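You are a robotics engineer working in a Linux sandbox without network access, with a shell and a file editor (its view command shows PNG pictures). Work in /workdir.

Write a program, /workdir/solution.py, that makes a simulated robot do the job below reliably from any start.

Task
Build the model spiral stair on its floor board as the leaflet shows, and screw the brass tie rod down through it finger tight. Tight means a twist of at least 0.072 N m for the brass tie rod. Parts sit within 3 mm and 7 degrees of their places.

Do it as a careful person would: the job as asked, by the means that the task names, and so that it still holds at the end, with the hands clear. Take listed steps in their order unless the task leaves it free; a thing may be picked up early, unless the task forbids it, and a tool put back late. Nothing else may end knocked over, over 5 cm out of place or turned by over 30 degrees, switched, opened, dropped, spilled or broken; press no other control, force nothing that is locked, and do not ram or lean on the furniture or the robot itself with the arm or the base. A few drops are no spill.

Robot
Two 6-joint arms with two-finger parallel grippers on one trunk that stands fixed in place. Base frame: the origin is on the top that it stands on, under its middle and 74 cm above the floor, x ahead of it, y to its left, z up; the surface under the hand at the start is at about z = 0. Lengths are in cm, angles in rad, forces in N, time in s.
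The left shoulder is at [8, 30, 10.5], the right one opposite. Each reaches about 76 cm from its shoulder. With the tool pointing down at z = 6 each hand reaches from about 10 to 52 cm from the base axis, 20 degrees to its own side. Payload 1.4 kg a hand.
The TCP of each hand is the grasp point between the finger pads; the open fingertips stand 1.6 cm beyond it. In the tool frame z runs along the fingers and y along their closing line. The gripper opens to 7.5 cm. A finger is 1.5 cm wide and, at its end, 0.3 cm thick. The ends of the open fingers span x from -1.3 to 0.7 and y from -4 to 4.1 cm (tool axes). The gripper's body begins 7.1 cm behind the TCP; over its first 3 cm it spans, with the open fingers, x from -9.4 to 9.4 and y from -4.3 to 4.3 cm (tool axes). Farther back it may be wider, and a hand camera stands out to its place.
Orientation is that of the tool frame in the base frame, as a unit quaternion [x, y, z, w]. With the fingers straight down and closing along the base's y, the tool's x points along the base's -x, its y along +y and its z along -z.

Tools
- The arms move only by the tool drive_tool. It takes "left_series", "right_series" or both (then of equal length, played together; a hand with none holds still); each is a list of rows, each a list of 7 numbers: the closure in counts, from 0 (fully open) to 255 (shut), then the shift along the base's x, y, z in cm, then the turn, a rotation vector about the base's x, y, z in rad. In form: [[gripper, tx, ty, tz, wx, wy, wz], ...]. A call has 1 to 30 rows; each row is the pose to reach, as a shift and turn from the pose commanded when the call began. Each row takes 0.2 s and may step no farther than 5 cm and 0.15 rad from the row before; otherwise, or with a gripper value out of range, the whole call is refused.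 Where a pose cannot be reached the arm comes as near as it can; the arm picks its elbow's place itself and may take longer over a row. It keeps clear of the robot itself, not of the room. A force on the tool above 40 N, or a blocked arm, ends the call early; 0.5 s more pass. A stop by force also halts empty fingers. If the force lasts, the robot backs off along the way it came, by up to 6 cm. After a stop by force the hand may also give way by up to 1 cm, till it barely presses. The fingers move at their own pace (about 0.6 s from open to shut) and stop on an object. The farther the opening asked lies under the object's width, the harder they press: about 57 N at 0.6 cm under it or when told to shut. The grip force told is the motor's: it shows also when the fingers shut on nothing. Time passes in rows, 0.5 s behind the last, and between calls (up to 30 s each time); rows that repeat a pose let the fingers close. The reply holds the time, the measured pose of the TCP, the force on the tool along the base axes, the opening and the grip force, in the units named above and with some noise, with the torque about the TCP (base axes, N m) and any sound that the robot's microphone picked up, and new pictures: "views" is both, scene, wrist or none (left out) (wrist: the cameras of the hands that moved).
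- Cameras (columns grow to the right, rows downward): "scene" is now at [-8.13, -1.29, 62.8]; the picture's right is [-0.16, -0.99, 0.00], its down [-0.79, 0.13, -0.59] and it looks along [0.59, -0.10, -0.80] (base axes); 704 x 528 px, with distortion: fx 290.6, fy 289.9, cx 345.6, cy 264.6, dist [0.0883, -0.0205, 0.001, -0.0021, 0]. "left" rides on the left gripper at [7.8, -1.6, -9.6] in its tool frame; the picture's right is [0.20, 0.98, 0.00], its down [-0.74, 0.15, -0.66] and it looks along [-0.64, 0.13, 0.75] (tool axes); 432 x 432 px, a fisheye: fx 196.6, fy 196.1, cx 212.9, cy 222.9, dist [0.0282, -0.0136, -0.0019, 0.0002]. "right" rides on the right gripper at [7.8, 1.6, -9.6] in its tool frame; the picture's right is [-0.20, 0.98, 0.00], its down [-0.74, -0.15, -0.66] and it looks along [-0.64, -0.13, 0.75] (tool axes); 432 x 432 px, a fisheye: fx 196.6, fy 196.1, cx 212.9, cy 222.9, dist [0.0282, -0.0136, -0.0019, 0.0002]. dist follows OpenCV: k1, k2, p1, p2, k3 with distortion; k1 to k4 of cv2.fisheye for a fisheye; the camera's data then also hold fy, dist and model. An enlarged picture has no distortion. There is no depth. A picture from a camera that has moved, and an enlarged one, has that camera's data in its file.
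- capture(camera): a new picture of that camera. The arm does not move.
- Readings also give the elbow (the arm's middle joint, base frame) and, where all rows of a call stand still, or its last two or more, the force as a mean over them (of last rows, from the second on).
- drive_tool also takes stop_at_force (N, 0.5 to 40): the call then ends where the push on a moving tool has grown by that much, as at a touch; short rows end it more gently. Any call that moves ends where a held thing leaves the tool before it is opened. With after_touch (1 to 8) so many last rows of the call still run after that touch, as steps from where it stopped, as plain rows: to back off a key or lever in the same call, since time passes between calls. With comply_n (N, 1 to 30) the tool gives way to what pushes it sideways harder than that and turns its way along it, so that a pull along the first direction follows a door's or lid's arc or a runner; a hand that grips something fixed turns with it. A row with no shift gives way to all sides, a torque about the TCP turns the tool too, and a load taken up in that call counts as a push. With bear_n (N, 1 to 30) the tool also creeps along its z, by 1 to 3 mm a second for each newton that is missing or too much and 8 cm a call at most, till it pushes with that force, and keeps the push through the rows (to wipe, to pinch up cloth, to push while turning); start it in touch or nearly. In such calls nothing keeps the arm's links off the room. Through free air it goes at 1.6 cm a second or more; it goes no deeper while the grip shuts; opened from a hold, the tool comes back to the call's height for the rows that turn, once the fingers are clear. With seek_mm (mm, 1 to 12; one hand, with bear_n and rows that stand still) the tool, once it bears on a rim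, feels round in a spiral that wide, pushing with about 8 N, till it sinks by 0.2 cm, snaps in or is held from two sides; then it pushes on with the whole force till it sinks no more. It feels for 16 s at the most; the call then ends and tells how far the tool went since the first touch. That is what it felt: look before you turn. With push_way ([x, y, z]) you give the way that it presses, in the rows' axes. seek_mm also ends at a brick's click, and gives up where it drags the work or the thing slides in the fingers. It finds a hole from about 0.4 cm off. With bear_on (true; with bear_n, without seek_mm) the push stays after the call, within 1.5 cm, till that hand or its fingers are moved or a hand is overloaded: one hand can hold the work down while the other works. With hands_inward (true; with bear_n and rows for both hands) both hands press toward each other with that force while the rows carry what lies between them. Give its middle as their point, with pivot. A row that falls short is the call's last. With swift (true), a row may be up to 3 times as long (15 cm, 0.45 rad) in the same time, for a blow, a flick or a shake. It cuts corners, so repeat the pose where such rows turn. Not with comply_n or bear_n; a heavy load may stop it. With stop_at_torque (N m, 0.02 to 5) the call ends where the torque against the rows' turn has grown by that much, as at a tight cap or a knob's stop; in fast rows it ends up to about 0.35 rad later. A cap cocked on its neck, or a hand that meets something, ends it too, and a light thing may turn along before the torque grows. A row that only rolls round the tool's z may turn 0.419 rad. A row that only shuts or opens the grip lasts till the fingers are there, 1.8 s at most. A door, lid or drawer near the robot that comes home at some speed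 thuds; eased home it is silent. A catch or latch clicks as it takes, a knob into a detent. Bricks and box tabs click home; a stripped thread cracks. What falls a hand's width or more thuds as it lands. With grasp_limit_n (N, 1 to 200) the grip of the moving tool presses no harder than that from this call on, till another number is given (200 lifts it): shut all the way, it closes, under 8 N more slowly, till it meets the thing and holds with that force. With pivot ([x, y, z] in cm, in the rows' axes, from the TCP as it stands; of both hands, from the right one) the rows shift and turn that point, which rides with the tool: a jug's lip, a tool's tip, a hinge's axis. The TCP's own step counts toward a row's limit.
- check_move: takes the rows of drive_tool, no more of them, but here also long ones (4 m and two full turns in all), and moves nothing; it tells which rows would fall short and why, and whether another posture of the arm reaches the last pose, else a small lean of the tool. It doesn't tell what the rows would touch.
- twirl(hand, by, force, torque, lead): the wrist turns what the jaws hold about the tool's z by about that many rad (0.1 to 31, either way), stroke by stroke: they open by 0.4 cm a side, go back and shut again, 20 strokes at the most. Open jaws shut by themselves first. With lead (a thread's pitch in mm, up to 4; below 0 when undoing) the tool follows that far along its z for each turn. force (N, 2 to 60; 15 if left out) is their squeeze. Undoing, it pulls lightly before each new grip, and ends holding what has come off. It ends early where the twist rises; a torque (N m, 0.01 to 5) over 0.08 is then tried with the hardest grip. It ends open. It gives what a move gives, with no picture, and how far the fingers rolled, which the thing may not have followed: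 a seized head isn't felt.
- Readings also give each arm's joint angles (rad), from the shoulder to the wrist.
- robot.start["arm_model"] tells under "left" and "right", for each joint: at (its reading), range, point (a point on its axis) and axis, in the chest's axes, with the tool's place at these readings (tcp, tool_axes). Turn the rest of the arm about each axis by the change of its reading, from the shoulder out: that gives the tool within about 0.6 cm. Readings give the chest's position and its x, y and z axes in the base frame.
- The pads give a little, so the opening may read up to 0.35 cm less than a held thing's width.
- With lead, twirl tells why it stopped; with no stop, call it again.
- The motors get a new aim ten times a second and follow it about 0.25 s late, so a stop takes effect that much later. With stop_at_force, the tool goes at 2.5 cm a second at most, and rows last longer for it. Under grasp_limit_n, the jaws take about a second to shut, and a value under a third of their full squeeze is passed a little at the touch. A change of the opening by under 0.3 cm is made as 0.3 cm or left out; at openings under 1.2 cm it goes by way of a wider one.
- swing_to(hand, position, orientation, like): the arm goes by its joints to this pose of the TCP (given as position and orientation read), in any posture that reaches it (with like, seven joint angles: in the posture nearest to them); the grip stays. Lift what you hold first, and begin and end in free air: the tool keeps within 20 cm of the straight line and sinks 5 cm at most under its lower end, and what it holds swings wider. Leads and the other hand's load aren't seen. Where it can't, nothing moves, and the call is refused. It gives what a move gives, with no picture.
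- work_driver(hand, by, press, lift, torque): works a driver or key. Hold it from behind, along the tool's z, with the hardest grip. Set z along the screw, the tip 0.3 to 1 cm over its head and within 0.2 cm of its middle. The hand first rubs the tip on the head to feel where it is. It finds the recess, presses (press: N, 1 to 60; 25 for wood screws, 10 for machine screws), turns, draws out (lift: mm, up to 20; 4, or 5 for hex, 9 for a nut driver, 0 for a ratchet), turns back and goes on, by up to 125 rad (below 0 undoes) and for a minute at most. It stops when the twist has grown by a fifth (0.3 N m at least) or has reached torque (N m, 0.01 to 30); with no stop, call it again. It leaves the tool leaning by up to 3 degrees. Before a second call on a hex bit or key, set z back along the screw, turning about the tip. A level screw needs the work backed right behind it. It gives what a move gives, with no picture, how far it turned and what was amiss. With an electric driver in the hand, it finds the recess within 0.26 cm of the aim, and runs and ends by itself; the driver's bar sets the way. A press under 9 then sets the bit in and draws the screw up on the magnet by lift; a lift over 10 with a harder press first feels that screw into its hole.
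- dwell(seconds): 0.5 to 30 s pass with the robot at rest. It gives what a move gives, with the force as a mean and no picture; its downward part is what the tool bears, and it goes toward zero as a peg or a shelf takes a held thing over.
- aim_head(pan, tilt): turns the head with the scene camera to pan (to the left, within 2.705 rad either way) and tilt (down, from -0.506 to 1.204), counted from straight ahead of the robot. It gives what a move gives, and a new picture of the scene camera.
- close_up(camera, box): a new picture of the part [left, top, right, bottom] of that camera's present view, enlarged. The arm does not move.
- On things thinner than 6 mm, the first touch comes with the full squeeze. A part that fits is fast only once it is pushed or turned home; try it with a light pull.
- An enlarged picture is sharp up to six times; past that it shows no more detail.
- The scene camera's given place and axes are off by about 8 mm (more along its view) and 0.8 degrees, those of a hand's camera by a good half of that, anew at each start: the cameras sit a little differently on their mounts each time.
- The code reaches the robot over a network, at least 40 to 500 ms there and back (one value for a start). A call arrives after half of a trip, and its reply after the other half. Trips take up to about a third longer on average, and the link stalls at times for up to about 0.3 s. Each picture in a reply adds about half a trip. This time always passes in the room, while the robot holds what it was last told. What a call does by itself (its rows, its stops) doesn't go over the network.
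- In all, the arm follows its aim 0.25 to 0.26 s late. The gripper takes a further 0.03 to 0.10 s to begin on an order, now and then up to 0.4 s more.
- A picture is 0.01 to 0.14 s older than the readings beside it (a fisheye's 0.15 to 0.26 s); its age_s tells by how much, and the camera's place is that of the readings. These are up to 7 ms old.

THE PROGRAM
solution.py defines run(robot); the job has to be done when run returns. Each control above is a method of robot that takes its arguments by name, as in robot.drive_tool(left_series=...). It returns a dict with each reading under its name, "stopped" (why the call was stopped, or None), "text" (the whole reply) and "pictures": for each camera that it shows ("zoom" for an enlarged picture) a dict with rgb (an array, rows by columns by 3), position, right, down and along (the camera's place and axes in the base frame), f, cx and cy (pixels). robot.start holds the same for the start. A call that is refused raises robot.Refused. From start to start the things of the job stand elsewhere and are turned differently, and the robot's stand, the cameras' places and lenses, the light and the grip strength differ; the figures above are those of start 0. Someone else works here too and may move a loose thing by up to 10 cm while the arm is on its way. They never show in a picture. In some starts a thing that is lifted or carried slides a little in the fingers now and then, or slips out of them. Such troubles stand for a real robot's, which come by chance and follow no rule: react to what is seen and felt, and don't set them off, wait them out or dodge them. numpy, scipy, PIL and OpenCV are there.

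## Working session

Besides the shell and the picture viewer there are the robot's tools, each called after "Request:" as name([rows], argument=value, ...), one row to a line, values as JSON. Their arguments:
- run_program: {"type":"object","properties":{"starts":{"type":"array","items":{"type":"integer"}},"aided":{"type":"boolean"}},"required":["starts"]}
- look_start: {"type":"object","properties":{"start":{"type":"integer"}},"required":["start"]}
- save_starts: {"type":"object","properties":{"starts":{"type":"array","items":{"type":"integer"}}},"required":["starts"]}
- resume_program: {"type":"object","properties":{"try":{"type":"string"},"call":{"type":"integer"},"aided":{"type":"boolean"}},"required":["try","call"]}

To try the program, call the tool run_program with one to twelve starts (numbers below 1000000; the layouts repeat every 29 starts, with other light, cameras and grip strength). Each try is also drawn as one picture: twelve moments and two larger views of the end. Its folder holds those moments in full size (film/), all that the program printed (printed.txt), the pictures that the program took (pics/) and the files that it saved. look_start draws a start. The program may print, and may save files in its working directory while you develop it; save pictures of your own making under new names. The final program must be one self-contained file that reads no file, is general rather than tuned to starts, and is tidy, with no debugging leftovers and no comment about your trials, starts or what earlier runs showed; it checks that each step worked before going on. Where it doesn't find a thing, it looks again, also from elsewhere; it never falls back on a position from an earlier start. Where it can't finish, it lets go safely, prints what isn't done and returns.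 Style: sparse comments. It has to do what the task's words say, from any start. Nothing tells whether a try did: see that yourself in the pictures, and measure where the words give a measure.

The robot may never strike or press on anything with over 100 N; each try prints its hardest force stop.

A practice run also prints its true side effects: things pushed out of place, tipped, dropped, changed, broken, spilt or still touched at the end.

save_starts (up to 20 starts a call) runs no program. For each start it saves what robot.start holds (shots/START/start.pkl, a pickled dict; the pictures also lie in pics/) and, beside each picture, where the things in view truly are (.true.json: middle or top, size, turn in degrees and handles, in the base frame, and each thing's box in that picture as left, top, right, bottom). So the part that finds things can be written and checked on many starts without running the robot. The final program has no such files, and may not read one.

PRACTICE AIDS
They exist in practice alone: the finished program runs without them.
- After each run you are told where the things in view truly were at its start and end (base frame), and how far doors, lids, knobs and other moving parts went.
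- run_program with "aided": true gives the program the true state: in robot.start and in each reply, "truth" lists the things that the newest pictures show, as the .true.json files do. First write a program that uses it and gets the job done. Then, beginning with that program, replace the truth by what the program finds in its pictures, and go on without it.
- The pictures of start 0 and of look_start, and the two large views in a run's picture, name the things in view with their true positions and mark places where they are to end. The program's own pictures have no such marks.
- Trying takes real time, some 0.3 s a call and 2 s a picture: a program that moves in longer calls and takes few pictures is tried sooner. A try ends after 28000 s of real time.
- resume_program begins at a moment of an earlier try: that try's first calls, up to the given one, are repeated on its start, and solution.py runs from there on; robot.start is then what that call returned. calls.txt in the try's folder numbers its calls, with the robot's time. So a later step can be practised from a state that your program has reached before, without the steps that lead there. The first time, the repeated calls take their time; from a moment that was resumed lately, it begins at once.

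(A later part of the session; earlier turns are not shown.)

Request:
run_program(starts=[8,9,30,35,29,34,37,38,61,68,40,62], aided=true)

```text
start 8: the program ran to its end; ended at 1034 s after 658 calls; force stops 0; side effects: none; picture: runs/029_start8/film.png
truly, at the start (base frame, cm): stair floor board middle [30.8, -8.4, 3.2], turned -87.0 degrees; stair tread middle [15.9, 21.7, 3.3], turned 101.0 degrees; stair tread middle [15.6, -25.5, 3.3], turned -34.0 degrees; stair tread middle [47.3, 1.6, 3.3], turned 147.0 degrees; stair tread middle [37.6, 9.4, 3.3], turned 79.0 degrees; stair tread middle [46.4, -9.9, 3.3], turned -118.0 degrees; stair tread middle [35.8, -25.6, 3.3], turned -90.0 degrees; stair tread middle [41.8, 19.8, 3.3], turned 139.0 degrees; stair tread middle [43.7, -23.7, 3.3], turned -64.0 degrees; stair tread middle [21.3, 8.3, 3.3], turned -38.0 degrees; stair landing middle [26.3, -31.4, 3.4], turned 36.0 degrees; brass tie rod middle [25.4, 19.1, 9.6], turned 90.0 degrees; fire log pack middle [35.0, 35.0, 0.9], turned -82.0 degrees; brick panel pack middle [24.5, 35.0, 0.8], turned -10.0 degrees; brown card box right lid wing middle [32.5, 45.9, 0.2], turned to 0.0 degrees (shut 90.0, open 0.0); brown card box right back ear middle [23.8, 44.8, 0.2], turned to 0.0 degrees (shut 90.0, open 0.0)
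truly, at the end (base frame, cm): stair floor board middle [30.8, -8.4, 3.2], turned -87.0 degrees; stair tread middle [33.3, -8.4, 17.0], turned -1.0 degrees; stair tread middle [33.0, -7.1, 18.4], turned 28.0 degrees; stair tread middle [28.2, -8.4, 8.0], turned -178.0 degrees; stair tread middle [33.0, -9.7, 15.5], turned -30.0 degrees; stair tread middle [28.5, -9.7, 9.5], turned -148.0 degrees; stair tread middle [30.8, -10.9, 12.5], turned -89.0 degrees; stair tread middle [28.5, -7.2, 6.5], turned 153.0 degrees; stair tread middle [32.0, -10.6, 14.0], turned -60.0 degrees; stair tread middle [29.5, -10.6, 11.0], turned -119.0 degrees; stair landing middle [30.5, -5.2, 20.0], turned 58.0 degrees; brass tie rod middle [30.8, -8.4, 11.3], turned 39.0 degrees; brown card box back wall middle [23.8, 55.0, 0.2], turned to -0.0 degrees (shut 90.0, open 0.0); brown card box middle [14.8, 55.0, 0.2], turned -90.0 degrees; brown card box right back ear middle [23.8, 44.8, 0.2], turned to 0.0 degrees (shut 90.0, open 0.0); red doll t-shirt middle [35.8, -57.8, 2.0], its own corners (two of the hem, then the upper outer ends) [[31.4, -55.7, 0.1], [34.6, -56.1, 0.2], [29.6, -54.8, 0.3], [38.9, -63.2, 0.1]], the middle of its top edge [36.6, -50.9, 0.2], 28% lying open
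truly, parts that move: brown card box right lid wing turns from 90 (shut) to 0 (open) degrees: 0 at the start, 0 to 0 on the way, 0 at the end; brown card box right back ear turns from 90 (shut) to 0 (open) degrees: 0 at the start, 0 to 0 on the way, 0 at the end; brown card box back wall turns from 90 (shut) to 0 (open) degrees: -0 at the start, -0 to -0 on the way, -0 at the end; brown card box lid turns from 90 (shut) to 0 (open) degrees: -0 at the start, -0 to -0 on the way, -0 at the end; brown card box right side turns from 90 (shut) to 0 (open) degrees: -0 at the start, -0 to -0 on the way, -0 at the end
None
real 2174 cpu 89 stack 10 tight True []

start 9: the program ran to its end; ended at 1256 s after 730 calls; force stops 0; side effects: none; picture: runs/029_start9/film.png
truly, at the start (base frame, cm): stair floor board middle [31.1, -9.3, 3.2], turned -88.0 degrees; stair tread middle [26.2, 8.7, 3.3], turned 179.0 degrees; stair tread middle [20.1, -28.9, 3.3], turned 88.0 degrees; stair tread middle [15.8, -16.3, 3.3], turned -61.0 degrees; stair tread middle [46.0, -16.9, 3.3], turned -15.0 degrees; stair tread middle [15.2, 16.3, 3.3], turned 65.0 degrees; stair tread middle [31.6, -33.6, 3.3], turned -36.0 degrees; stair tread middle [45.0, 5.5, 3.3], turned 5.0 degrees; stair tread middle [33.3, -24.8, 3.3], turned -20.0 degrees; stair tread middle [41.9, 15.7, 3.3], turned -74.0 degrees; stair landing middle [48.6, -28.1, 3.4], turned -112.0 degrees; brass tie rod middle [25.4, 19.1, 9.6], turned 90.0 degrees; fire log pack middle [35.0, 35.0, 0.9], turned -82.0 degrees; brick panel pack middle [24.5, 35.0, 0.8], turned -10.0 degrees; brown card box right lid wing middle [32.5, 45.9, 0.2], turned to 0.0 degrees (shut 90.0, open 0.0);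 brown card box right back ear middle [23.8, 44.8, 0.2], turned to 0.0 degrees (shut 90.0, open 0.0)
truly, at the end (base frame, cm): stair floor board middle [31.1, -9.3, 3.2], turned -87.0 degrees; stair tread middle [28.4, -9.4, 8.0], turned -177.0 degrees; stair tread middle [29.8, -11.6, 11.0], turned -118.0 degrees; stair tread middle [31.1, -11.9, 12.5], turned -88.0 degrees; stair tread middle [28.7, -8.1, 6.5], turned 153.0 degrees; stair tread middle [33.6, -9.2, 17.0], turned 1.0 degrees; stair tread middle [33.2, -8.0, 18.5], turned 31.0 degrees; stair tread middle [33.3, -10.6, 15.5], turned -29.0 degrees; stair tread middle [32.4, -11.5, 14.0], turned -58.0 degrees; stair tread middle [28.8, -10.7, 9.5], turned -147.0 degrees; stair landing middle [30.7, -6.1, 20.0], turned 61.0 degrees; brass tie rod middle [31.1, -9.3, 11.3], turned 86.0 degrees; brown card box back wall middle [23.8, 55.0, 0.2], turned to -0.0 degrees (shut 90.0, open 0.0); brown card box middle [14.8, 55.0, 0.2], turned -90.0 degrees; brown card box right back ear middle [23.8, 44.8, 0.2], turned to 0.0 degrees (shut 90.0, open 0.0); red doll t-shirt middle [35.8, -57.8, 2.0], its own corners (two of the hem, then the upper outer ends) [[31.4, -55.7, 0.1], [34.6, -56.1, 0.2], [29.6, -54.8, 0.3], [38.9, -63.2, 0.1]], the middle of its top edge [36.6, -50.9, 0.2], 28% lying open
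truly, parts that move: brown card box right lid wing turns from 90 (shut) to 0 (open) degrees: 0 at the start, 0 to 0 on the way, 0 at the end; brown card box right back ear turns from 90 (shut) to 0 (open) degrees: 0 at the start, 0 to 0 on the way, 0 at the end; brown card box back wall turns from 90 (shut) to 0 (open) degrees: -0 at the start, -0 to -0 on the way, -0 at the end; brown card box lid turns from 90 (shut) to 0 (open) degrees: -0 at the start, -0 to -0 on the way, -0 at the end
None
real 2655 cpu 78 stack 10 tight True []

start 30: the program ran to its end; ended at 1215 s after 704 calls; force stops 0; side effects: none; picture: runs/029_start30/film.png
truly, at the start (base frame, cm): stair floor board middle [34.3, 4.5, 3.2], turned -96.0 degrees; stair tread middle [15.9, 17.3, 3.3], turned -27.0 degrees; stair tread middle [44.2, 33.5, 3.3], turned 93.0 degrees; stair tread middle [20.5, 27.8, 3.3], turned -159.0 degrees; stair tread middle [42.5, 22.4, 3.3], turned -67.0 degrees; stair tread middle [18.5, 3.6, 3.3], turned -156.0 degrees; stair tread middle [32.8, 25.0, 3.3], turned 71.0 degrees; stair tread middle [15.8, -9.5, 3.3], turned -126.0 degrees; stair tread middle [22.4, 46.3, 3.3], turned 158.0 degrees; stair landing middle [40.4, -12.4, 3.4], turned -91.0 degrees; brass tie rod middle [25.4, 39.1, 9.6], turned 90.0 degrees; red doll t-shirt middle [35.8, -37.8, 2.0], its own corners (two of the hem, then the upper outer ends) [[31.4, -35.7, 0.1], [34.6, -36.1, 0.2], [29.6, -34.8, 0.3], [38.9, -43.2, 0.1]], the middle of its top edge [36.6, -30.9, 0.2], 28% lying open; leaflet middle [62.4, 14.0, 13.3], turned -90.0 degrees; fire log pack middle [35.0, 55.0, 0.9], turned -82.0 degrees; brick panel pack middle [24.5, 55.0, 0.8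], turned -10.0 degrees; brown card box right lid wing middle [32.5, 65.9, 0.2], turned to 0.0 degrees (shut 90.0, open 0.0)
truly, at the end (base frame, cm): stair floor board middle [34.3, 4.6, 3.2], turned -96.0 degrees; stair tread middle [32.2, 6.1, 6.5], turned 144.0 degrees; stair tread middle [34.1, 2.0, 12.5], turned -97.0 degrees; stair tread middle [36.7, 5.6, 18.5], turned 22.0 degrees; stair tread middle [32.0, 3.5, 9.5], turned -156.0 degrees; stair tread middle [35.4, 2.2, 14.0], turned -67.0 degrees; stair tread middle [31.8, 4.8, 8.0], turned 174.0 degrees; stair tread middle [36.9, 4.2, 17.0], turned -8.0 degrees; stair tread middle [32.8, 2.5, 11.0], turned -126.0 degrees; stair tread middle [36.4, 3.0, 15.5], turned -37.0 degrees; stair landing middle [34.4, 7.8, 20.0], turned 52.0 degrees; brass tie rod middle [34.3, 4.6, 11.3], turned 34.0 degrees; brick panel pack middle [24.5, 55.0, 0.8], turned -10.0 degrees; brown card box right back ear middle [23.8, 64.8, 0.2], turned to 0.0 degrees (shut 90.0, open 0.0); fire log pack middle [35.0, 55.0, 0.9], turned -82.0 degrees; brown card box right side middle [14.8, 64.8, 0.2], turned to -0.0 degrees (shut 90.0, open 0.0)
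truly, parts that move: brown card box right lid wing turns from 90 (shut) to 0 (open) degrees: 0 at the start, 0 to 0 on the way, 0 at the end; brown card box right back ear turns from 90 (shut) to 0 (open) degrees: 0 at the start, 0 to 0 on the way, 0 at the end; brown card box right side turns from 90 (shut) to 0 (open) degrees: -0 at the start, -0 to -0 on the way, -0 at the end
None
real 2758 cpu 77 stack 10 tight True []

start 35: the program ran to its end; ended at 1010 s after 680 calls; force stops 0; side effects: none; picture: runs/029_start35/film.png
truly, at the start (base frame, cm): stair floor board middle [32.3, 15.0, 3.2], turned -87.0 degrees; stair tread middle [18.1, 42.5, 3.3], turned 31.0 degrees; stair tread middle [14.2, -4.2, 3.3], turned -56.0 degrees; stair tread middle [13.3, 14.4, 3.3], turned -74.0 degrees; stair tread middle [23.4, -12.5, 3.3], turned 104.0 degrees; stair tread middle [47.4, 11.7, 3.3], turned -103.0 degrees; stair tread middle [16.7, 24.0, 3.3], turned 117.0 degrees; stair tread middle [44.8, 32.2, 3.3], turned -82.0 degrees; stair tread middle [28.2, 0.1, 3.3], turned 27.0 degrees; stair tread middle [33.2, 33.8, 3.3], turned -177.0 degrees; stair landing middle [42.9, -12.0, 3.4], turned -100.0 degrees; brass tie rod middle [25.4, 39.1, 9.6], turned 90.0 degrees; red doll t-shirt middle [35.8, -37.8, 2.0], its own corners (two of the hem, then the upper outer ends) [[31.4, -35.7, 0.1], [34.6, -36.1, 0.2], [29.6, -34.8, 0.3], [38.9, -43.2, 0.1]], the middle of its top edge [36.6, -30.9, 0.2], 28% lying open; leaflet middle [62.6, 14.6, 13.3], turned -90.0 degrees; fire log pack middle [35.0, 55.0, 0.9], turned -82.0 degrees; brick panel pack middle [24.5, 55.0, 0.8], turned -10.0 degrees
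truly, at the end (base frame, cm): stair floor board middle [32.3, 15.0, 3.2], turned -87.0 degrees; stair tread middle [32.5, 12.4, 12.5], turned -88.0 degrees; stair tread middle [34.6, 16.3, 18.5], turned 31.0 degrees; stair tread middle [33.7, 12.8, 14.0], turned -58.0 degrees; stair tread middle [29.7, 14.8, 8.0], turned -177.0 degrees; stair tread middle [34.6, 13.8, 15.5], turned -28.0 degrees; stair tread middle [31.2, 12.7, 11.0], turned -117.0 degrees; stair tread middle [30.2, 13.6, 9.5], turned -147.0 degrees; stair tread middle [35.0, 15.0, 17.0], turned 1.0 degrees; stair tread middle [30.0, 16.1, 6.5], turned 153.0 degrees; stair landing middle [32.0, 18.2, 20.0], turned 61.0 degrees; brass tie rod middle [32.3, 15.0, 11.3], turned 36.0 degrees; brick panel pack middle [24.5, 55.0, 0.8], turned -10.0 degrees; fire log pack middle [35.0, 55.0, 0.9], turned -82.0 degrees; brown card box right back ear middle [23.8, 64.8, 0.2], turned to 0.0 degrees (shut 90.0, open 0.0); brown card box right side middle [14.8, 64.8, 0.2], turned to -0.0 degrees (shut 90.0, open 0.0)
truly, parts that move: brown card box right back ear turns from 90 (shut) to 0 (open) degrees: 0 at the start, 0 to 0 on the way, 0 at the end; brown card box right side turns from 90 (shut) to 0 (open) degrees: -0 at the start, -0 to -0 on the way, -0 at the end; brown card box right front ear turns from 90 (shut) to 0 (open) degrees: -0 at the start, -0 to -0 on the way, -0 at the end; brown card box right lid wing turns from 90 (shut) to 0 (open) degrees: 0 at the start, 0 to 0 on the way, 0 at the end
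None
real 2250 cpu 84 stack 10 tight True []

start 29: the program ran to its end; ended at 1204 s after 682 calls; force stops 0; side effects: none; picture: runs/029_start29/film.png
truly, at the start (base frame, cm): stair floor board middle [32.5, -8.0, 3.2], turned -90.0 degrees; stair tread middle [44.3, 15.2, 3.3], turned -130.0 degrees; stair tread middle [15.7, -24.9, 3.3], turned -155.0 degrees; stair tread middle [34.1, 8.7, 3.3], turned 165.0 degrees; stair tread middle [23.8, 8.8, 3.3], turned 57.0 degrees; stair tread middle [17.0, 18.1, 3.3], turned -55.0 degrees; stair tread middle [42.8, -29.6, 3.3], turned 51.0 degrees; stair tread middle [17.2, -9.2, 3.3], turned -127.0 degrees; stair tread middle [26.7, -26.8, 3.3], turned 8.0 degrees; stair tread middle [33.4, 23.6, 3.3], turned -114.0 degrees; stair landing middle [47.1, -1.9, 3.4], turned -101.0 degrees; brass tie rod middle [25.4, 19.1, 9.6], turned 90.0 degrees; fire log pack middle [35.0, 35.0, 0.9], turned -82.0 degrees; brick panel pack middle [24.5, 35.0, 0.8], turned -10.0 degrees; brown card box right lid wing middle [32.5, 45.9, 0.2], turned to 0.0 degrees (shut 90.0, open 0.0); brown card box right back ear middle [23.8, 44.8, 0.2], turned to 0.0 degrees (shut 90.0, open 0.0)
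truly, at the end (base frame, cm): stair floor board middle [32.4, -8.0, 3.2], turned -90.0 degrees; stair tread middle [29.8, -7.9, 8.0], turned 180.0 degrees; stair tread middle [32.3, -10.5, 12.5], turned -91.0 degrees; stair tread middle [30.2, -6.6, 6.5], turned 150.0 degrees; stair tread middle [35.0, -8.1, 17.0], turned -2.0 degrees; stair tread middle [31.1, -10.2, 11.0], turned -121.0 degrees; stair tread middle [34.7, -6.8, 18.5], turned 27.0 degrees; stair tread middle [30.2, -9.2, 9.5], turned -150.0 degrees; stair tread middle [34.6, -9.3, 15.5], turned -32.0 degrees; stair tread middle [33.7, -10.2, 14.0], turned -62.0 degrees; stair landing middle [32.3, -4.8, 20.0], turned 57.0 degrees; brass tie rod middle [32.4, -8.0, 11.3], turned 44.0 degrees; brown card box back wall middle [23.8, 55.0, 0.2], turned to -0.0 degrees (shut 90.0, open 0.0); brown card box middle [14.8, 55.0, 0.2], turned -90.0 degrees; brown card box right back ear middle [23.8, 44.8, 0.2], turned to 0.0 degrees (shut 90.0, open 0.0); brown card box lid middle [32.3, 55.0, 0.2], turned to -0.0 degrees (shut 90.0, open 0.0)
truly, parts that move: brown card box right lid wing turns from 90 (shut) to 0 (open) degrees: 0 at the start, 0 to 0 on the way, 0 at the end; brown card box right back ear turns from 90 (shut) to 0 (open) degrees: 0 at the start, 0 to 0 on the way, 0 at the end; brown card box back wall turns from 90 (shut) to 0 (open) degrees: -0 at the start, -0 to -0 on the way, -0 at the end; brown card box lid turns from 90 (shut) to 0 (open) degrees: -0 at the start, -0 to -0 on the way, -0 at the end; brown card box right side turns from 90 (shut) to 0 (open) degrees: -0 at the start, -0 to -0 on the way, -0 at the end; brown card box right front ear turns from 90 (shut) to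 0 (open) degrees: -0 at the start, -0 to -0 on the way, -0 at the end
None
real 2509 cpu 77 stack 10 tight True []

start 34: the program ran to its end; ended at 1179 s after 716 calls; force stops 0; side effects: none; picture: runs/029_start34/film.png
truly, at the start (base frame, cm): stair floor board middle [27.6, -9.7, 3.2], turned -85.0 degrees; stair tread middle [44.0, -14.8, 3.3], turned 50.0 degrees; stair tread middle [23.2, -32.1, 3.3], turned -150.0 degrees; stair tread middle [17.1, 11.6, 3.3], turned 106.0 degrees; stair tread middle [23.5, -24.5, 3.3], turned -161.0 degrees; stair tread middle [25.2, 9.0, 3.3], turned -154.0 degrees; stair tread middle [43.4, 3.4, 3.3], turned 80.0 degrees; stair tread middle [37.1, 6.6, 3.3], turned 80.0 degrees; stair tread middle [35.0, -33.2, 3.3], turned 149.0 degrees; stair tread middle [8.5, 13.2, 3.3], turned -165.0 degrees; stair landing middle [49.7, -30.2, 3.4], turned -93.0 degrees; brass tie rod middle [25.4, 19.1, 9.6], turned 90.0 degrees; fire log pack middle [35.0, 35.0, 0.9], turned -82.0 degrees; brick panel pack middle [24.5, 35.0, 0.8], turned -10.0 degrees; brown card box right lid wing middle [32.5, 45.9, 0.2], turned to 0.0 degrees (shut 90.0, open 0.0); brown card box right back ear middle [23.8, 44.8, 0.2], turned to 0.0 degrees (shut 90.0, open 0.0)
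truly, at the end (base frame, cm): stair floor board middle [27.6, -9.8, 3.2], turned -85.0 degrees; stair tread middle [29.0, -11.9, 14.0], turned -57.0 degrees; stair tread middle [26.5, -12.1, 11.0], turned -116.0 degrees; stair tread middle [29.9, -10.9, 15.5], turned -27.0 degrees; stair tread middle [27.8, -12.3, 12.5], turned -86.0 degrees; stair tread middle [25.3, -8.7, 6.5], turned 155.0 degrees; stair tread middle [30.2, -9.6, 17.0], turned 2.0 degrees; stair tread middle [25.0, -10.0, 8.0], turned -175.0 degrees; stair tread middle [25.5, -11.2, 9.5], turned -146.0 degrees; stair tread middle [29.8, -8.4, 18.5], turned 32.0 degrees; stair landing middle [27.2, -6.6, 20.0], turned 61.0 degrees; brass tie rod middle [27.6, -9.8, 11.3], turned 43.0 degrees; brown card box back wall middle [23.8, 55.0, 0.2], turned to -0.0 degrees (shut 90.0, open 0.0); brown card box right back ear middle [23.8, 44.8, 0.2], turned to 0.0 degrees (shut 90.0, open 0.0); brown card box middle [14.8, 55.0, 0.2], turned -90.0 degrees; brown card box lid middle [32.3, 55.0, 0.2], turned to -0.0 degrees (shut 90.0, open 0.0)
truly, parts that move: brown card box right lid wing turns from 90 (shut) to 0 (open) degrees: 0 at the start, 0 to 0 on the way, 0 at the end; brown card box right back ear turns from 90 (shut) to 0 (open) degrees: 0 at the start, 0 to 0 on the way, 0 at the end; brown card box back wall turns from 90 (shut) to 0 (open) degrees: -0 at the start, -0 to -0 on the way, -0 at the end; brown card box lid turns from 90 (shut) to 0 (open) degrees: -0 at the start, -0 to -0 on the way, -0 at the end
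None
real 2502 cpu 83 stack 10 tight True []

start 37: the program ran to its end; ended at 672 s after 456 calls; force stops 0; side effects: none; picture: runs/029_start37/film.png
truly, at the start (base frame, cm): stair floor board middle [30.8, -8.4, 3.2], turned -87.0 degrees; stair tread middle [15.9, 21.7, 3.3], turned 101.0 degrees; stair tread middle [15.6, -25.5, 3.3], turned -34.0 degrees; stair tread middle [47.3, 1.6, 3.3], turned 147.0 degrees; stair tread middle [37.6, 9.4, 3.3], turned 79.0 degrees; stair tread middle [46.4, -9.9, 3.3], turned -118.0 degrees; stair tread middle [35.8, -25.6, 3.3], turned -90.0 degrees; stair tread middle [41.8, 19.8, 3.3], turned 139.0 degrees; stair tread middle [43.7, -23.7, 3.3], turned -64.0 degrees; stair tread middle [21.3, 8.3, 3.3], turned -38.0 degrees; stair landing middle [26.3, -31.4, 3.4], turned 36.0 degrees; brass tie rod middle [25.4, 19.1, 9.6], turned 90.0 degrees; fire log pack middle [35.0, 35.0, 0.9], turned -82.0 degrees; brick panel pack middle [24.5, 35.0, 0.8], turned -10.0 degrees; brown card box right lid wing middle [32.5, 45.9, 0.2], turned to 0.0 degrees (shut 90.0, open 0.0); brown card box right back ear middle [23.8, 44.8, 0.2], turned to 0.0 degrees (shut 90.0, open 0.0)
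truly, at the end (base frame, cm): stair floor board middle [22.4, -8.2, 3.2], turned -85.0 degrees; stair tread middle [19.8, -8.5, 8.0], turned -175.0 degrees; stair tread middle [15.6, -25.5, 3.3], turned -34.0 degrees; stair tread middle [20.3, -9.8, 9.5], turned -145.0 degrees; stair tread middle [25.0, -8.0, 16.9], turned 6.0 degrees; stair tread middle [22.6, -10.9, 12.4], turned -85.0 degrees; stair tread middle [23.9, -10.4, 13.9], turned -55.0 degrees; stair tread middle [20.0, -7.2, 6.5], turned 155.0 degrees; stair tread middle [24.7, -9.3, 15.4], turned -24.0 degrees; stair tread middle [21.3, -10.6, 10.9], turned -115.0 degrees; stair landing middle [26.3, -31.4, 3.4], turned 36.0 degrees; brass tie rod middle [25.4, 19.1, 9.6], turned 90.0 degrees; brown card box back wall middle [23.8, 55.0, 0.2], turned to -0.0 degrees (shut 90.0, open 0.0); brown card box middle [14.8, 55.0, 0.2], turned -90.0 degrees; brown card box right back ear middle [23.8, 44.8, 0.2], turned to 0.0 degrees (shut 90.0, open 0.0); brown card box lid middle [32.3, 55.0, 0.2], turned to -0.0 degrees (shut 90.0, open 0.0)
truly, parts that move: brown card box right lid wing turns from 90 (shut) to 0 (open) degrees: 0 at the start, 0 to 0 on the way, 0 at the end; brown card box right back ear turns from 90 (shut) to 0 (open) degrees: 0 at the start, 0 to 0 on the way, 0 at the end; brown card box back wall turns from 90 (shut) to 0 (open) degrees: -0 at the start, -0 to -0 on the way, -0 at the end; brown card box lid turns from 90 (shut) to 0 (open) degrees: -0 at the start, -0 to -0 on the way, -0 at the end; brown card box right side turns from 90 (shut) to 0 (open) degrees: -0 at the start, -0 to -0 on the way, -0 at the end
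ERR KeyboardInterrupt()
real 941 cpu 239 stack 8 tight False ['the board has been moved', 'the tread is out of reach', 'the tread is out of reach', 'the tread is out of reach', 'the tread is out of reach', 'the tread is out of reach']

start 38: the program ran to its end; ended at 1198 s after 680 calls; force stops 0; side effects: none; picture: runs/029_start38/film.png
truly, at the start (base frame, cm): stair floor board middle [31.1, -9.3, 3.2], turned -88.0 degrees; stair tread middle [26.2, 8.7, 3.3], turned 179.0 degrees; stair tread middle [20.1, -28.9, 3.3], turned 88.0 degrees; stair tread middle [15.8, -16.3, 3.3], turned -61.0 degrees; stair tread middle [46.0, -16.9, 3.3], turned -15.0 degrees; stair tread middle [15.2, 16.3, 3.3], turned 65.0 degrees; stair tread middle [31.6, -33.6, 3.3], turned -36.0 degrees; stair tread middle [45.0, 5.5, 3.3], turned 5.0 degrees; stair tread middle [33.3, -24.8, 3.3], turned -20.0 degrees; stair tread middle [41.9, 15.7, 3.3], turned -74.0 degrees; stair landing middle [48.6, -28.1, 3.4], turned -112.0 degrees; brass tie rod middle [25.4, 19.1, 9.6], turned 90.0 degrees; fire log pack middle [35.0, 35.0, 0.9], turned -82.0 degrees; brick panel pack middle [24.5, 35.0, 0.8], turned -10.0 degrees; brown card box right lid wing middle [32.5, 45.9, 0.2], turned to 0.0 degrees (shut 90.0, open 0.0); brown card box right back ear middle [23.8, 44.8, 0.2], turned to 0.0 degrees (shut 90.0, open 0.0)
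truly, at the end (base frame, cm): stair floor board middle [31.1, -9.2, 3.2], turned -88.0 degrees; stair tread middle [28.9, -10.6, 9.5], turned -148.0 degrees; stair tread middle [29.9, -11.5, 11.0], turned -118.0 degrees; stair tread middle [31.1, -11.8, 12.5], turned -88.0 degrees; stair tread middle [28.8, -8.0, 6.5], turned 152.0 degrees; stair tread middle [28.5, -9.3, 8.0], turned -178.0 degrees; stair tread middle [33.3, -7.9, 18.5], turned 30.0 degrees; stair tread middle [33.3, -10.5, 15.5], turned -29.0 degrees; stair tread middle [33.7, -9.2, 17.0], turned 1.0 degrees; stair tread middle [32.4, -11.5, 14.0], turned -58.0 degrees; stair landing middle [30.7, -6.0, 20.0], turned 61.0 degrees; brass tie rod middle [31.1, -9.2, 11.3], turned 39.0 degrees; brown card box back wall middle [23.8, 55.0, 0.2], turned to -0.0 degrees (shut 90.0, open 0.0); brown card box middle [14.8, 55.0, 0.2], turned -90.0 degrees; red doll t-shirt middle [35.8, -57.8, 2.0], its own corners (two of the hem, then the upper outer ends) [[31.4, -55.7, 0.1], [34.6, -56.1, 0.2], [29.6, -54.8, 0.3], [38.9, -63.2, 0.1]], the middle of its top edge [36.6, -50.9, 0.2], 28% lying open; brown card box right back ear middle [23.8, 44.8, 0.2], turned to 0.0 degrees (shut 90.0, open 0.0)
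truly, parts that move: brown card box right lid wing turns from 90 (shut) to 0 (open) degrees: 0 at the start, 0 to 0 on the way, 0 at the end; brown card box right back ear turns from 90 (shut) to 0 (open) degrees: 0 at the start, 0 to 0 on the way, 0 at the end; brown card box back wall turns from 90 (shut) to 0 (open) degrees: -0 at the start, -0 to -0 on the way, -0 at the end; brown card box lid turns from 90 (shut) to 0 (open) degrees: -0 at the start, -0 to -0 on the way, -0 at the end; brown card box right side turns from 90 (shut) to 0 (open) degrees: -0 at the start, -0 to -0 on the way, -0 at the end
None
real 2577 cpu 76 stack 10 tight True []

start 61: the program ran to its end; ended at 1045 s after 696 calls; force stops 0; side effects: none; picture: runs/029_start61/film.png
truly, at the start (base frame, cm): stair floor board middle [35.0, -8.5, 3.2], turned -89.0 degrees; stair tread middle [7.5, -4.2, 3.3], turned 90.0 degrees; stair tread middle [17.8, 1.3, 3.3], turned -120.0 degrees; stair tread middle [15.7, 15.0, 3.3], turned -158.0 degrees; stair tread middle [10.9, -15.5, 3.3], turned 161.0 degrees; stair tread middle [31.1, -27.6, 3.3], turned -91.0 degrees; stair tread middle [36.0, -37.9, 3.3], turned -97.0 degrees; stair tread middle [38.7, -22.4, 3.3], turned 14.0 degrees; stair tread middle [48.2, 5.7, 3.3], turned 105.0 degrees; stair tread middle [39.7, 10.1, 3.3], turned -65.0 degrees; stair landing middle [49.4, -27.6, 3.4], turned -117.0 degrees; brass tie rod middle [25.4, 19.1, 9.6], turned 90.0 degrees; fire log pack middle [35.0, 35.0, 0.9], turned -82.0 degrees; brick panel pack middle [24.5, 35.0, 0.8], turned -10.0 degrees; brown card box right lid wing middle [32.5, 45.9, 0.2], turned to 0.0 degrees (shut 90.0, open 0.0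); brown card box right back ear middle [23.8, 44.8, 0.2], turned to 0.0 degrees (shut 90.0, open 0.0)
truly, at the end (base frame, cm): stair floor board middle [35.0, -8.5, 3.2], turned -89.0 degrees; stair tread middle [37.3, -7.2, 18.5], turned 28.0 degrees; stair tread middle [33.7, -10.7, 11.0], turned -119.0 degrees; stair tread middle [32.4, -8.5, 8.0], turned -179.0 degrees; stair tread middle [32.8, -9.8, 9.5], turned -149.0 degrees; stair tread middle [35.0, -11.0, 12.5], turned -90.0 degrees; stair tread middle [37.6, -8.5, 17.0], turned -1.0 degrees; stair tread middle [37.2, -9.8, 15.5], turned -31.0 degrees; stair tread middle [32.7, -7.2, 6.5], turned 151.0 degrees; stair tread middle [36.3, -10.7, 14.0], turned -60.0 degrees; stair landing middle [34.8, -5.3, 20.0], turned 57.0 degrees; brass tie rod middle [35.0, -8.5, 11.3], turned 68.0 degrees; brown card box back wall middle [23.8, 55.0, 0.2], turned to -0.0 degrees (shut 90.0, open 0.0); brown card box middle [14.8, 55.0, 0.2], turned -90.0 degrees; red doll t-shirt middle [35.8, -57.8, 2.0], its own corners (two of the hem, then the upper outer ends) [[31.4, -55.7, 0.1], [34.6, -56.1, 0.2], [29.6, -54.8, 0.3], [38.9, -63.2, 0.1]], the middle of its top edge [36.6, -50.9, 0.2], 28% lying open; brown card box right back ear middle [23.8, 44.8, 0.2], turned to 0.0 degrees (shut 90.0, open 0.0)
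truly, parts that move: brown card box right lid wing turns from 90 (shut) to 0 (open) degrees: 0 at the start, 0 to 0 on the way, 0 at the end; brown card box right back ear turns from 90 (shut) to 0 (open) degrees: 0 at the start, 0 to 0 on the way, 0 at the end; brown card box back wall turns from 90 (shut) to 0 (open) degrees: -0 at the start, -0 to -0 on the way, -0 at the end; brown card box lid turns from 90 (shut) to 0 (open) degrees: -0 at the start, -0 to -0 on the way, -0 at the end
None
real 2246 cpu 85 stack 10 tight True []

start 68: the program ran to its end; ended at 1264 s after 876 calls; force stops 0; side effects: none; picture: runs/029_start68/film.png
truly, at the start (base frame, cm): stair floor board middle [21.4, 12.1, 3.2], turned -176.0 degrees; stair tread middle [21.6, 29.1, 3.3], turned -49.0 degrees; stair tread middle [21.1, -2.2, 3.3], turned 149.0 degrees; stair tread middle [38.1, 18.0, 3.3], turned 40.0 degrees; stair tread middle [43.0, 8.6, 3.3], turned 103.0 degrees; stair tread middle [41.3, 39.6, 3.3], turned 114.0 degrees; stair tread middle [35.5, -11.4, 3.3], turned -113.0 degrees; stair tread middle [45.7, 28.3, 3.3], turned 8.0 degrees; stair tread middle [26.6, -13.4, 3.3], turned -55.0 degrees; stair tread middle [15.1, 47.6, 3.3], turned -79.0 degrees; stair landing middle [46.1, -3.2, 3.4], turned 76.0 degrees; brass tie rod middle [25.4, 39.1, 9.6], turned 90.0 degrees; red doll t-shirt middle [35.8, -37.8, 2.0], its own corners (two of the hem, then the upper outer ends) [[31.4, -35.7, 0.1], [34.6, -36.1, 0.2], [29.6, -34.8, 0.3], [38.9, -43.2, 0.1]], the middle of its top edge [36.6, -30.9, 0.2], 28% lying open; leaflet middle [61.9, 16.1, 13.3], turned -89.0 degrees; fire log pack middle [35.0, 55.0, 0.9], turned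 -82.0 degrees; brick panel pack middle [24.5, 55.0, 0.8], turned -10.0 degrees
truly, at the end (base frame, cm): stair floor board middle [21.4, 12.2, 3.2], turned -176.0 degrees; stair tread middle [22.8, 10.1, 18.5], turned -58.0 degrees; stair tread middle [19.9, 14.4, 9.5], turned 124.0 degrees; stair tread middle [19.1, 13.4, 11.0], turned 154.0 degrees; stair tread middle [18.8, 12.1, 12.5], turned -176.0 degrees; stair tread middle [22.5, 14.6, 6.5], turned 64.0 degrees; stair tread middle [20.2, 9.9, 15.5], turned -117.0 degrees; stair tread middle [21.5, 9.7, 17.0], turned -87.0 degrees; stair tread middle [19.2, 10.8, 14.0], turned -146.0 degrees; stair tread middle [21.2, 14.8, 8.0], turned 94.0 degrees; stair landing middle [24.6, 12.7, 20.0], turned -28.0 degrees; brass tie rod middle [21.4, 12.2, 11.3], turned -48.0 degrees; brick panel pack middle [24.5, 55.0, 0.8], turned -10.0 degrees; brown card box right back ear middle [23.8, 64.8, 0.2], turned to 0.0 degrees (shut 90.0, open 0.0); fire log pack middle [35.0, 55.0, 0.9], turned -82.0 degrees; brown card box right side middle [14.8, 64.8, 0.2], turned to -0.0 degrees (shut 90.0, open 0.0)
truly, parts that move: brown card box right back ear turns from 90 (shut) to 0 (open) degrees: 0 at the start, 0 to 0 on the way, 0 at the end; brown card box right side turns from 90 (shut) to 0 (open) degrees: -0 at the start, -0 to -0 on the way, -0 at the end; brown card box right lid wing turns from 90 (shut) to 0 (open) degrees: 0 at the start, 0 to 0 on the way, 0 at the end; brown card box right front ear turns from 90 (shut) to 0 (open) degrees: -0 at the start, -0 to -0 on the way, -0 at the end
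None
real 2583 cpu 101 stack 10 tight True ['stopped in row 8 (right hand): the held thing left', 'out of reach', 'out of reach']

start 40: the program ran to its end; ended at 1226 s after 783 calls; force stops 0; side effects: none; picture: runs/029_start40/film.png
truly, at the start (base frame, cm): stair floor board middle [32.5, -8.0, 3.2], turned -90.0 degrees; stair tread middle [42.9, 21.2, 3.3], turned 34.0 degrees; stair tread middle [17.8, -14.8, 3.3], turned -178.0 degrees; stair tread middle [31.4, 7.7, 3.3], turned 34.0 degrees; stair tread middle [34.5, -24.9, 3.3], turned 144.0 degrees; stair tread middle [41.5, 9.1, 3.3], turned -4.0 degrees; stair tread middle [32.0, -38.3, 3.3], turned -122.0 degrees; stair tread middle [21.3, 9.4, 3.3], turned 121.0 degrees; stair tread middle [17.2, -26.2, 3.3], turned -36.0 degrees; stair tread middle [16.5, -4.3, 3.3], turned 161.0 degrees; stair landing middle [48.0, -18.1, 3.4], turned -141.0 degrees; brass tie rod middle [25.4, 19.1, 9.6], turned 90.0 degrees; fire log pack middle [35.0, 35.0, 0.9], turned -82.0 degrees; brick panel pack middle [24.5, 35.0, 0.8], turned -10.0 degrees; brown card box right lid wing middle [32.5, 45.9, 0.2], turned to 0.0 degrees (shut 90.0, open 0.0); brown card box right back ear middle [23.8, 44.8, 0.2], turned to 0.0 degrees (shut 90.0, open 0.0)
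truly, at the end (base frame, cm): stair floor board middle [32.4, -8.1, 3.2], turned -89.0 degrees; stair tread middle [33.7, -10.3, 14.0], turned -60.0 degrees; stair tread middle [30.1, -6.8, 6.5], turned 151.0 degrees; stair tread middle [34.7, -9.4, 15.5], turned -31.0 degrees; stair tread middle [30.2, -9.4, 9.5], turned -149.0 degrees; stair tread middle [35.0, -8.1, 17.0], turned -1.0 degrees; stair tread middle [32.4, -10.7, 12.5], turned -90.0 degrees; stair tread middle [29.8, -8.1, 8.0], turned -179.0 degrees; stair tread middle [34.7, -6.8, 18.5], turned 29.0 degrees; stair tread middle [31.1, -10.4, 11.0], turned -119.0 degrees; stair landing middle [32.2, -4.9, 20.0], turned 58.0 degrees; brass tie rod middle [32.4, -8.1, 11.3], turned 52.0 degrees; brown card box back wall middle [23.8, 55.0, 0.2], turned to -0.0 degrees (shut 90.0, open 0.0); brown card box right back ear middle [23.8, 44.8, 0.2], turned to 0.0 degrees (shut 90.0, open 0.0); brown card box middle [14.8, 55.0, 0.2], turned -90.0 degrees; brown card box lid middle [32.3, 55.0, 0.2], turned to -0.0 degrees (shut 90.0, open 0.0)
truly, parts that move: brown card box right lid wing turns from 90 (shut) to 0 (open) degrees: 0 at the start, 0 to 0 on the way, 0 at the end; brown card box right back ear turns from 90 (shut) to 0 (open) degrees: 0 at the start, 0 to 0 on the way, 0 at the end; brown card box back wall turns from 90 (shut) to 0 (open) degrees: -0 at the start, -0 to -0 on the way, -0 at the end; brown card box lid turns from 90 (shut) to 0 (open) degrees: -0 at the start, -0 to -0 on the way, -0 at the end
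None
real 2651 cpu 98 stack 10 tight True []

start 62: the program ran to its end; ended at 1091 s after 746 calls; force stops 0; side effects: none; picture: runs/029_start62/film.png
truly, at the start (base frame, cm): stair floor board middle [32.5, 12.0, 3.2], turned -90.0 degrees; stair tread middle [45.2, 28.3, 3.3], turned -20.0 degrees; stair tread middle [16.8, -2.8, 3.3], turned -174.0 degrees; stair tread middle [5.1, 11.6, 3.3], turned -174.0 degrees; stair tread middle [32.1, -3.9, 3.3], turned 130.0 degrees; stair tread middle [14.7, 13.9, 3.3], turned -13.0 degrees; stair tread middle [39.5, -16.5, 3.3], turned -121.0 degrees; stair tread middle [47.6, 5.9, 3.3], turned 119.0 degrees; stair tread middle [19.1, 5.4, 3.3], turned -102.0 degrees; stair tread middle [30.5, 30.1, 3.3], turned -20.0 degrees; stair landing middle [50.0, -5.6, 3.4], turned -96.0 degrees; brass tie rod middle [25.4, 39.1, 9.6], turned 90.0 degrees; red doll t-shirt middle [35.8, -37.8, 2.0], its own corners (two of the hem, then the upper outer ends) [[31.4, -35.7, 0.1], [34.6, -36.1, 0.2], [29.6, -34.8, 0.3], [38.9, -43.2, 0.1]], the middle of its top edge [36.6, -30.9, 0.2], 28% lying open; leaflet middle [62.4, 14.0, 13.3], turned -90.0 degrees; fire log pack middle [35.0, 55.0, 0.9], turned -82.0 degrees; brick panel pack middle [24.5, 55.0, 0.8], turned -10.0 degrees
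truly, at the end (base frame, cm): stair floor board middle [32.2, 12.3, 3.2], turned -91.0 degrees; stair tread middle [34.6, 13.5, 18.5], turned 26.0 degrees; stair tread middle [33.4, 10.0, 14.0], turned -63.0 degrees; stair tread middle [32.1, 9.7, 12.5], turned -92.0 degrees; stair tread middle [30.0, 13.7, 6.5], turned 149.0 degrees; stair tread middle [34.8, 12.2, 17.0], turned -4.0 degrees; stair tread middle [30.9, 10.1, 11.0], turned -122.0 degrees; stair tread middle [29.6, 12.4, 8.0], turned 179.0 degrees; stair tread middle [34.4, 10.9, 15.5], turned -33.0 degrees; stair tread middle [30.0, 11.1, 9.5], turned -152.0 degrees; stair landing middle [32.1, 15.5, 20.0], turned 56.0 degrees; brass tie rod middle [32.2, 12.3, 11.3], turned 7.0 degrees; brick panel pack middle [24.5, 55.0, 0.8], turned -10.0 degrees; brown card box right back ear middle [23.8, 64.8, 0.2], turned to 0.0 degrees (shut 90.0, open 0.0); fire log pack middle [35.0, 55.0, 0.9], turned -82.0 degrees; brown card box right side middle [14.8, 64.8, 0.2], turned to -0.0 degrees (shut 90.0, open 0.0)
truly, parts that move: brown card box right back ear turns from 90 (shut) to 0 (open) degrees: 0 at the start, 0 to 0 on the way, 0 at the end; brown card box right side turns from 90 (shut) to 0 (open) degrees: -0 at the start, -0 to -0 on the way, -0 at the end; brown card box right lid wing turns from 90 (shut) to 0 (open) degrees: 0 at the start, 0 to 0 on the way, 0 at the end
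None
real 2288 cpu 82 stack 10 tight True []
```

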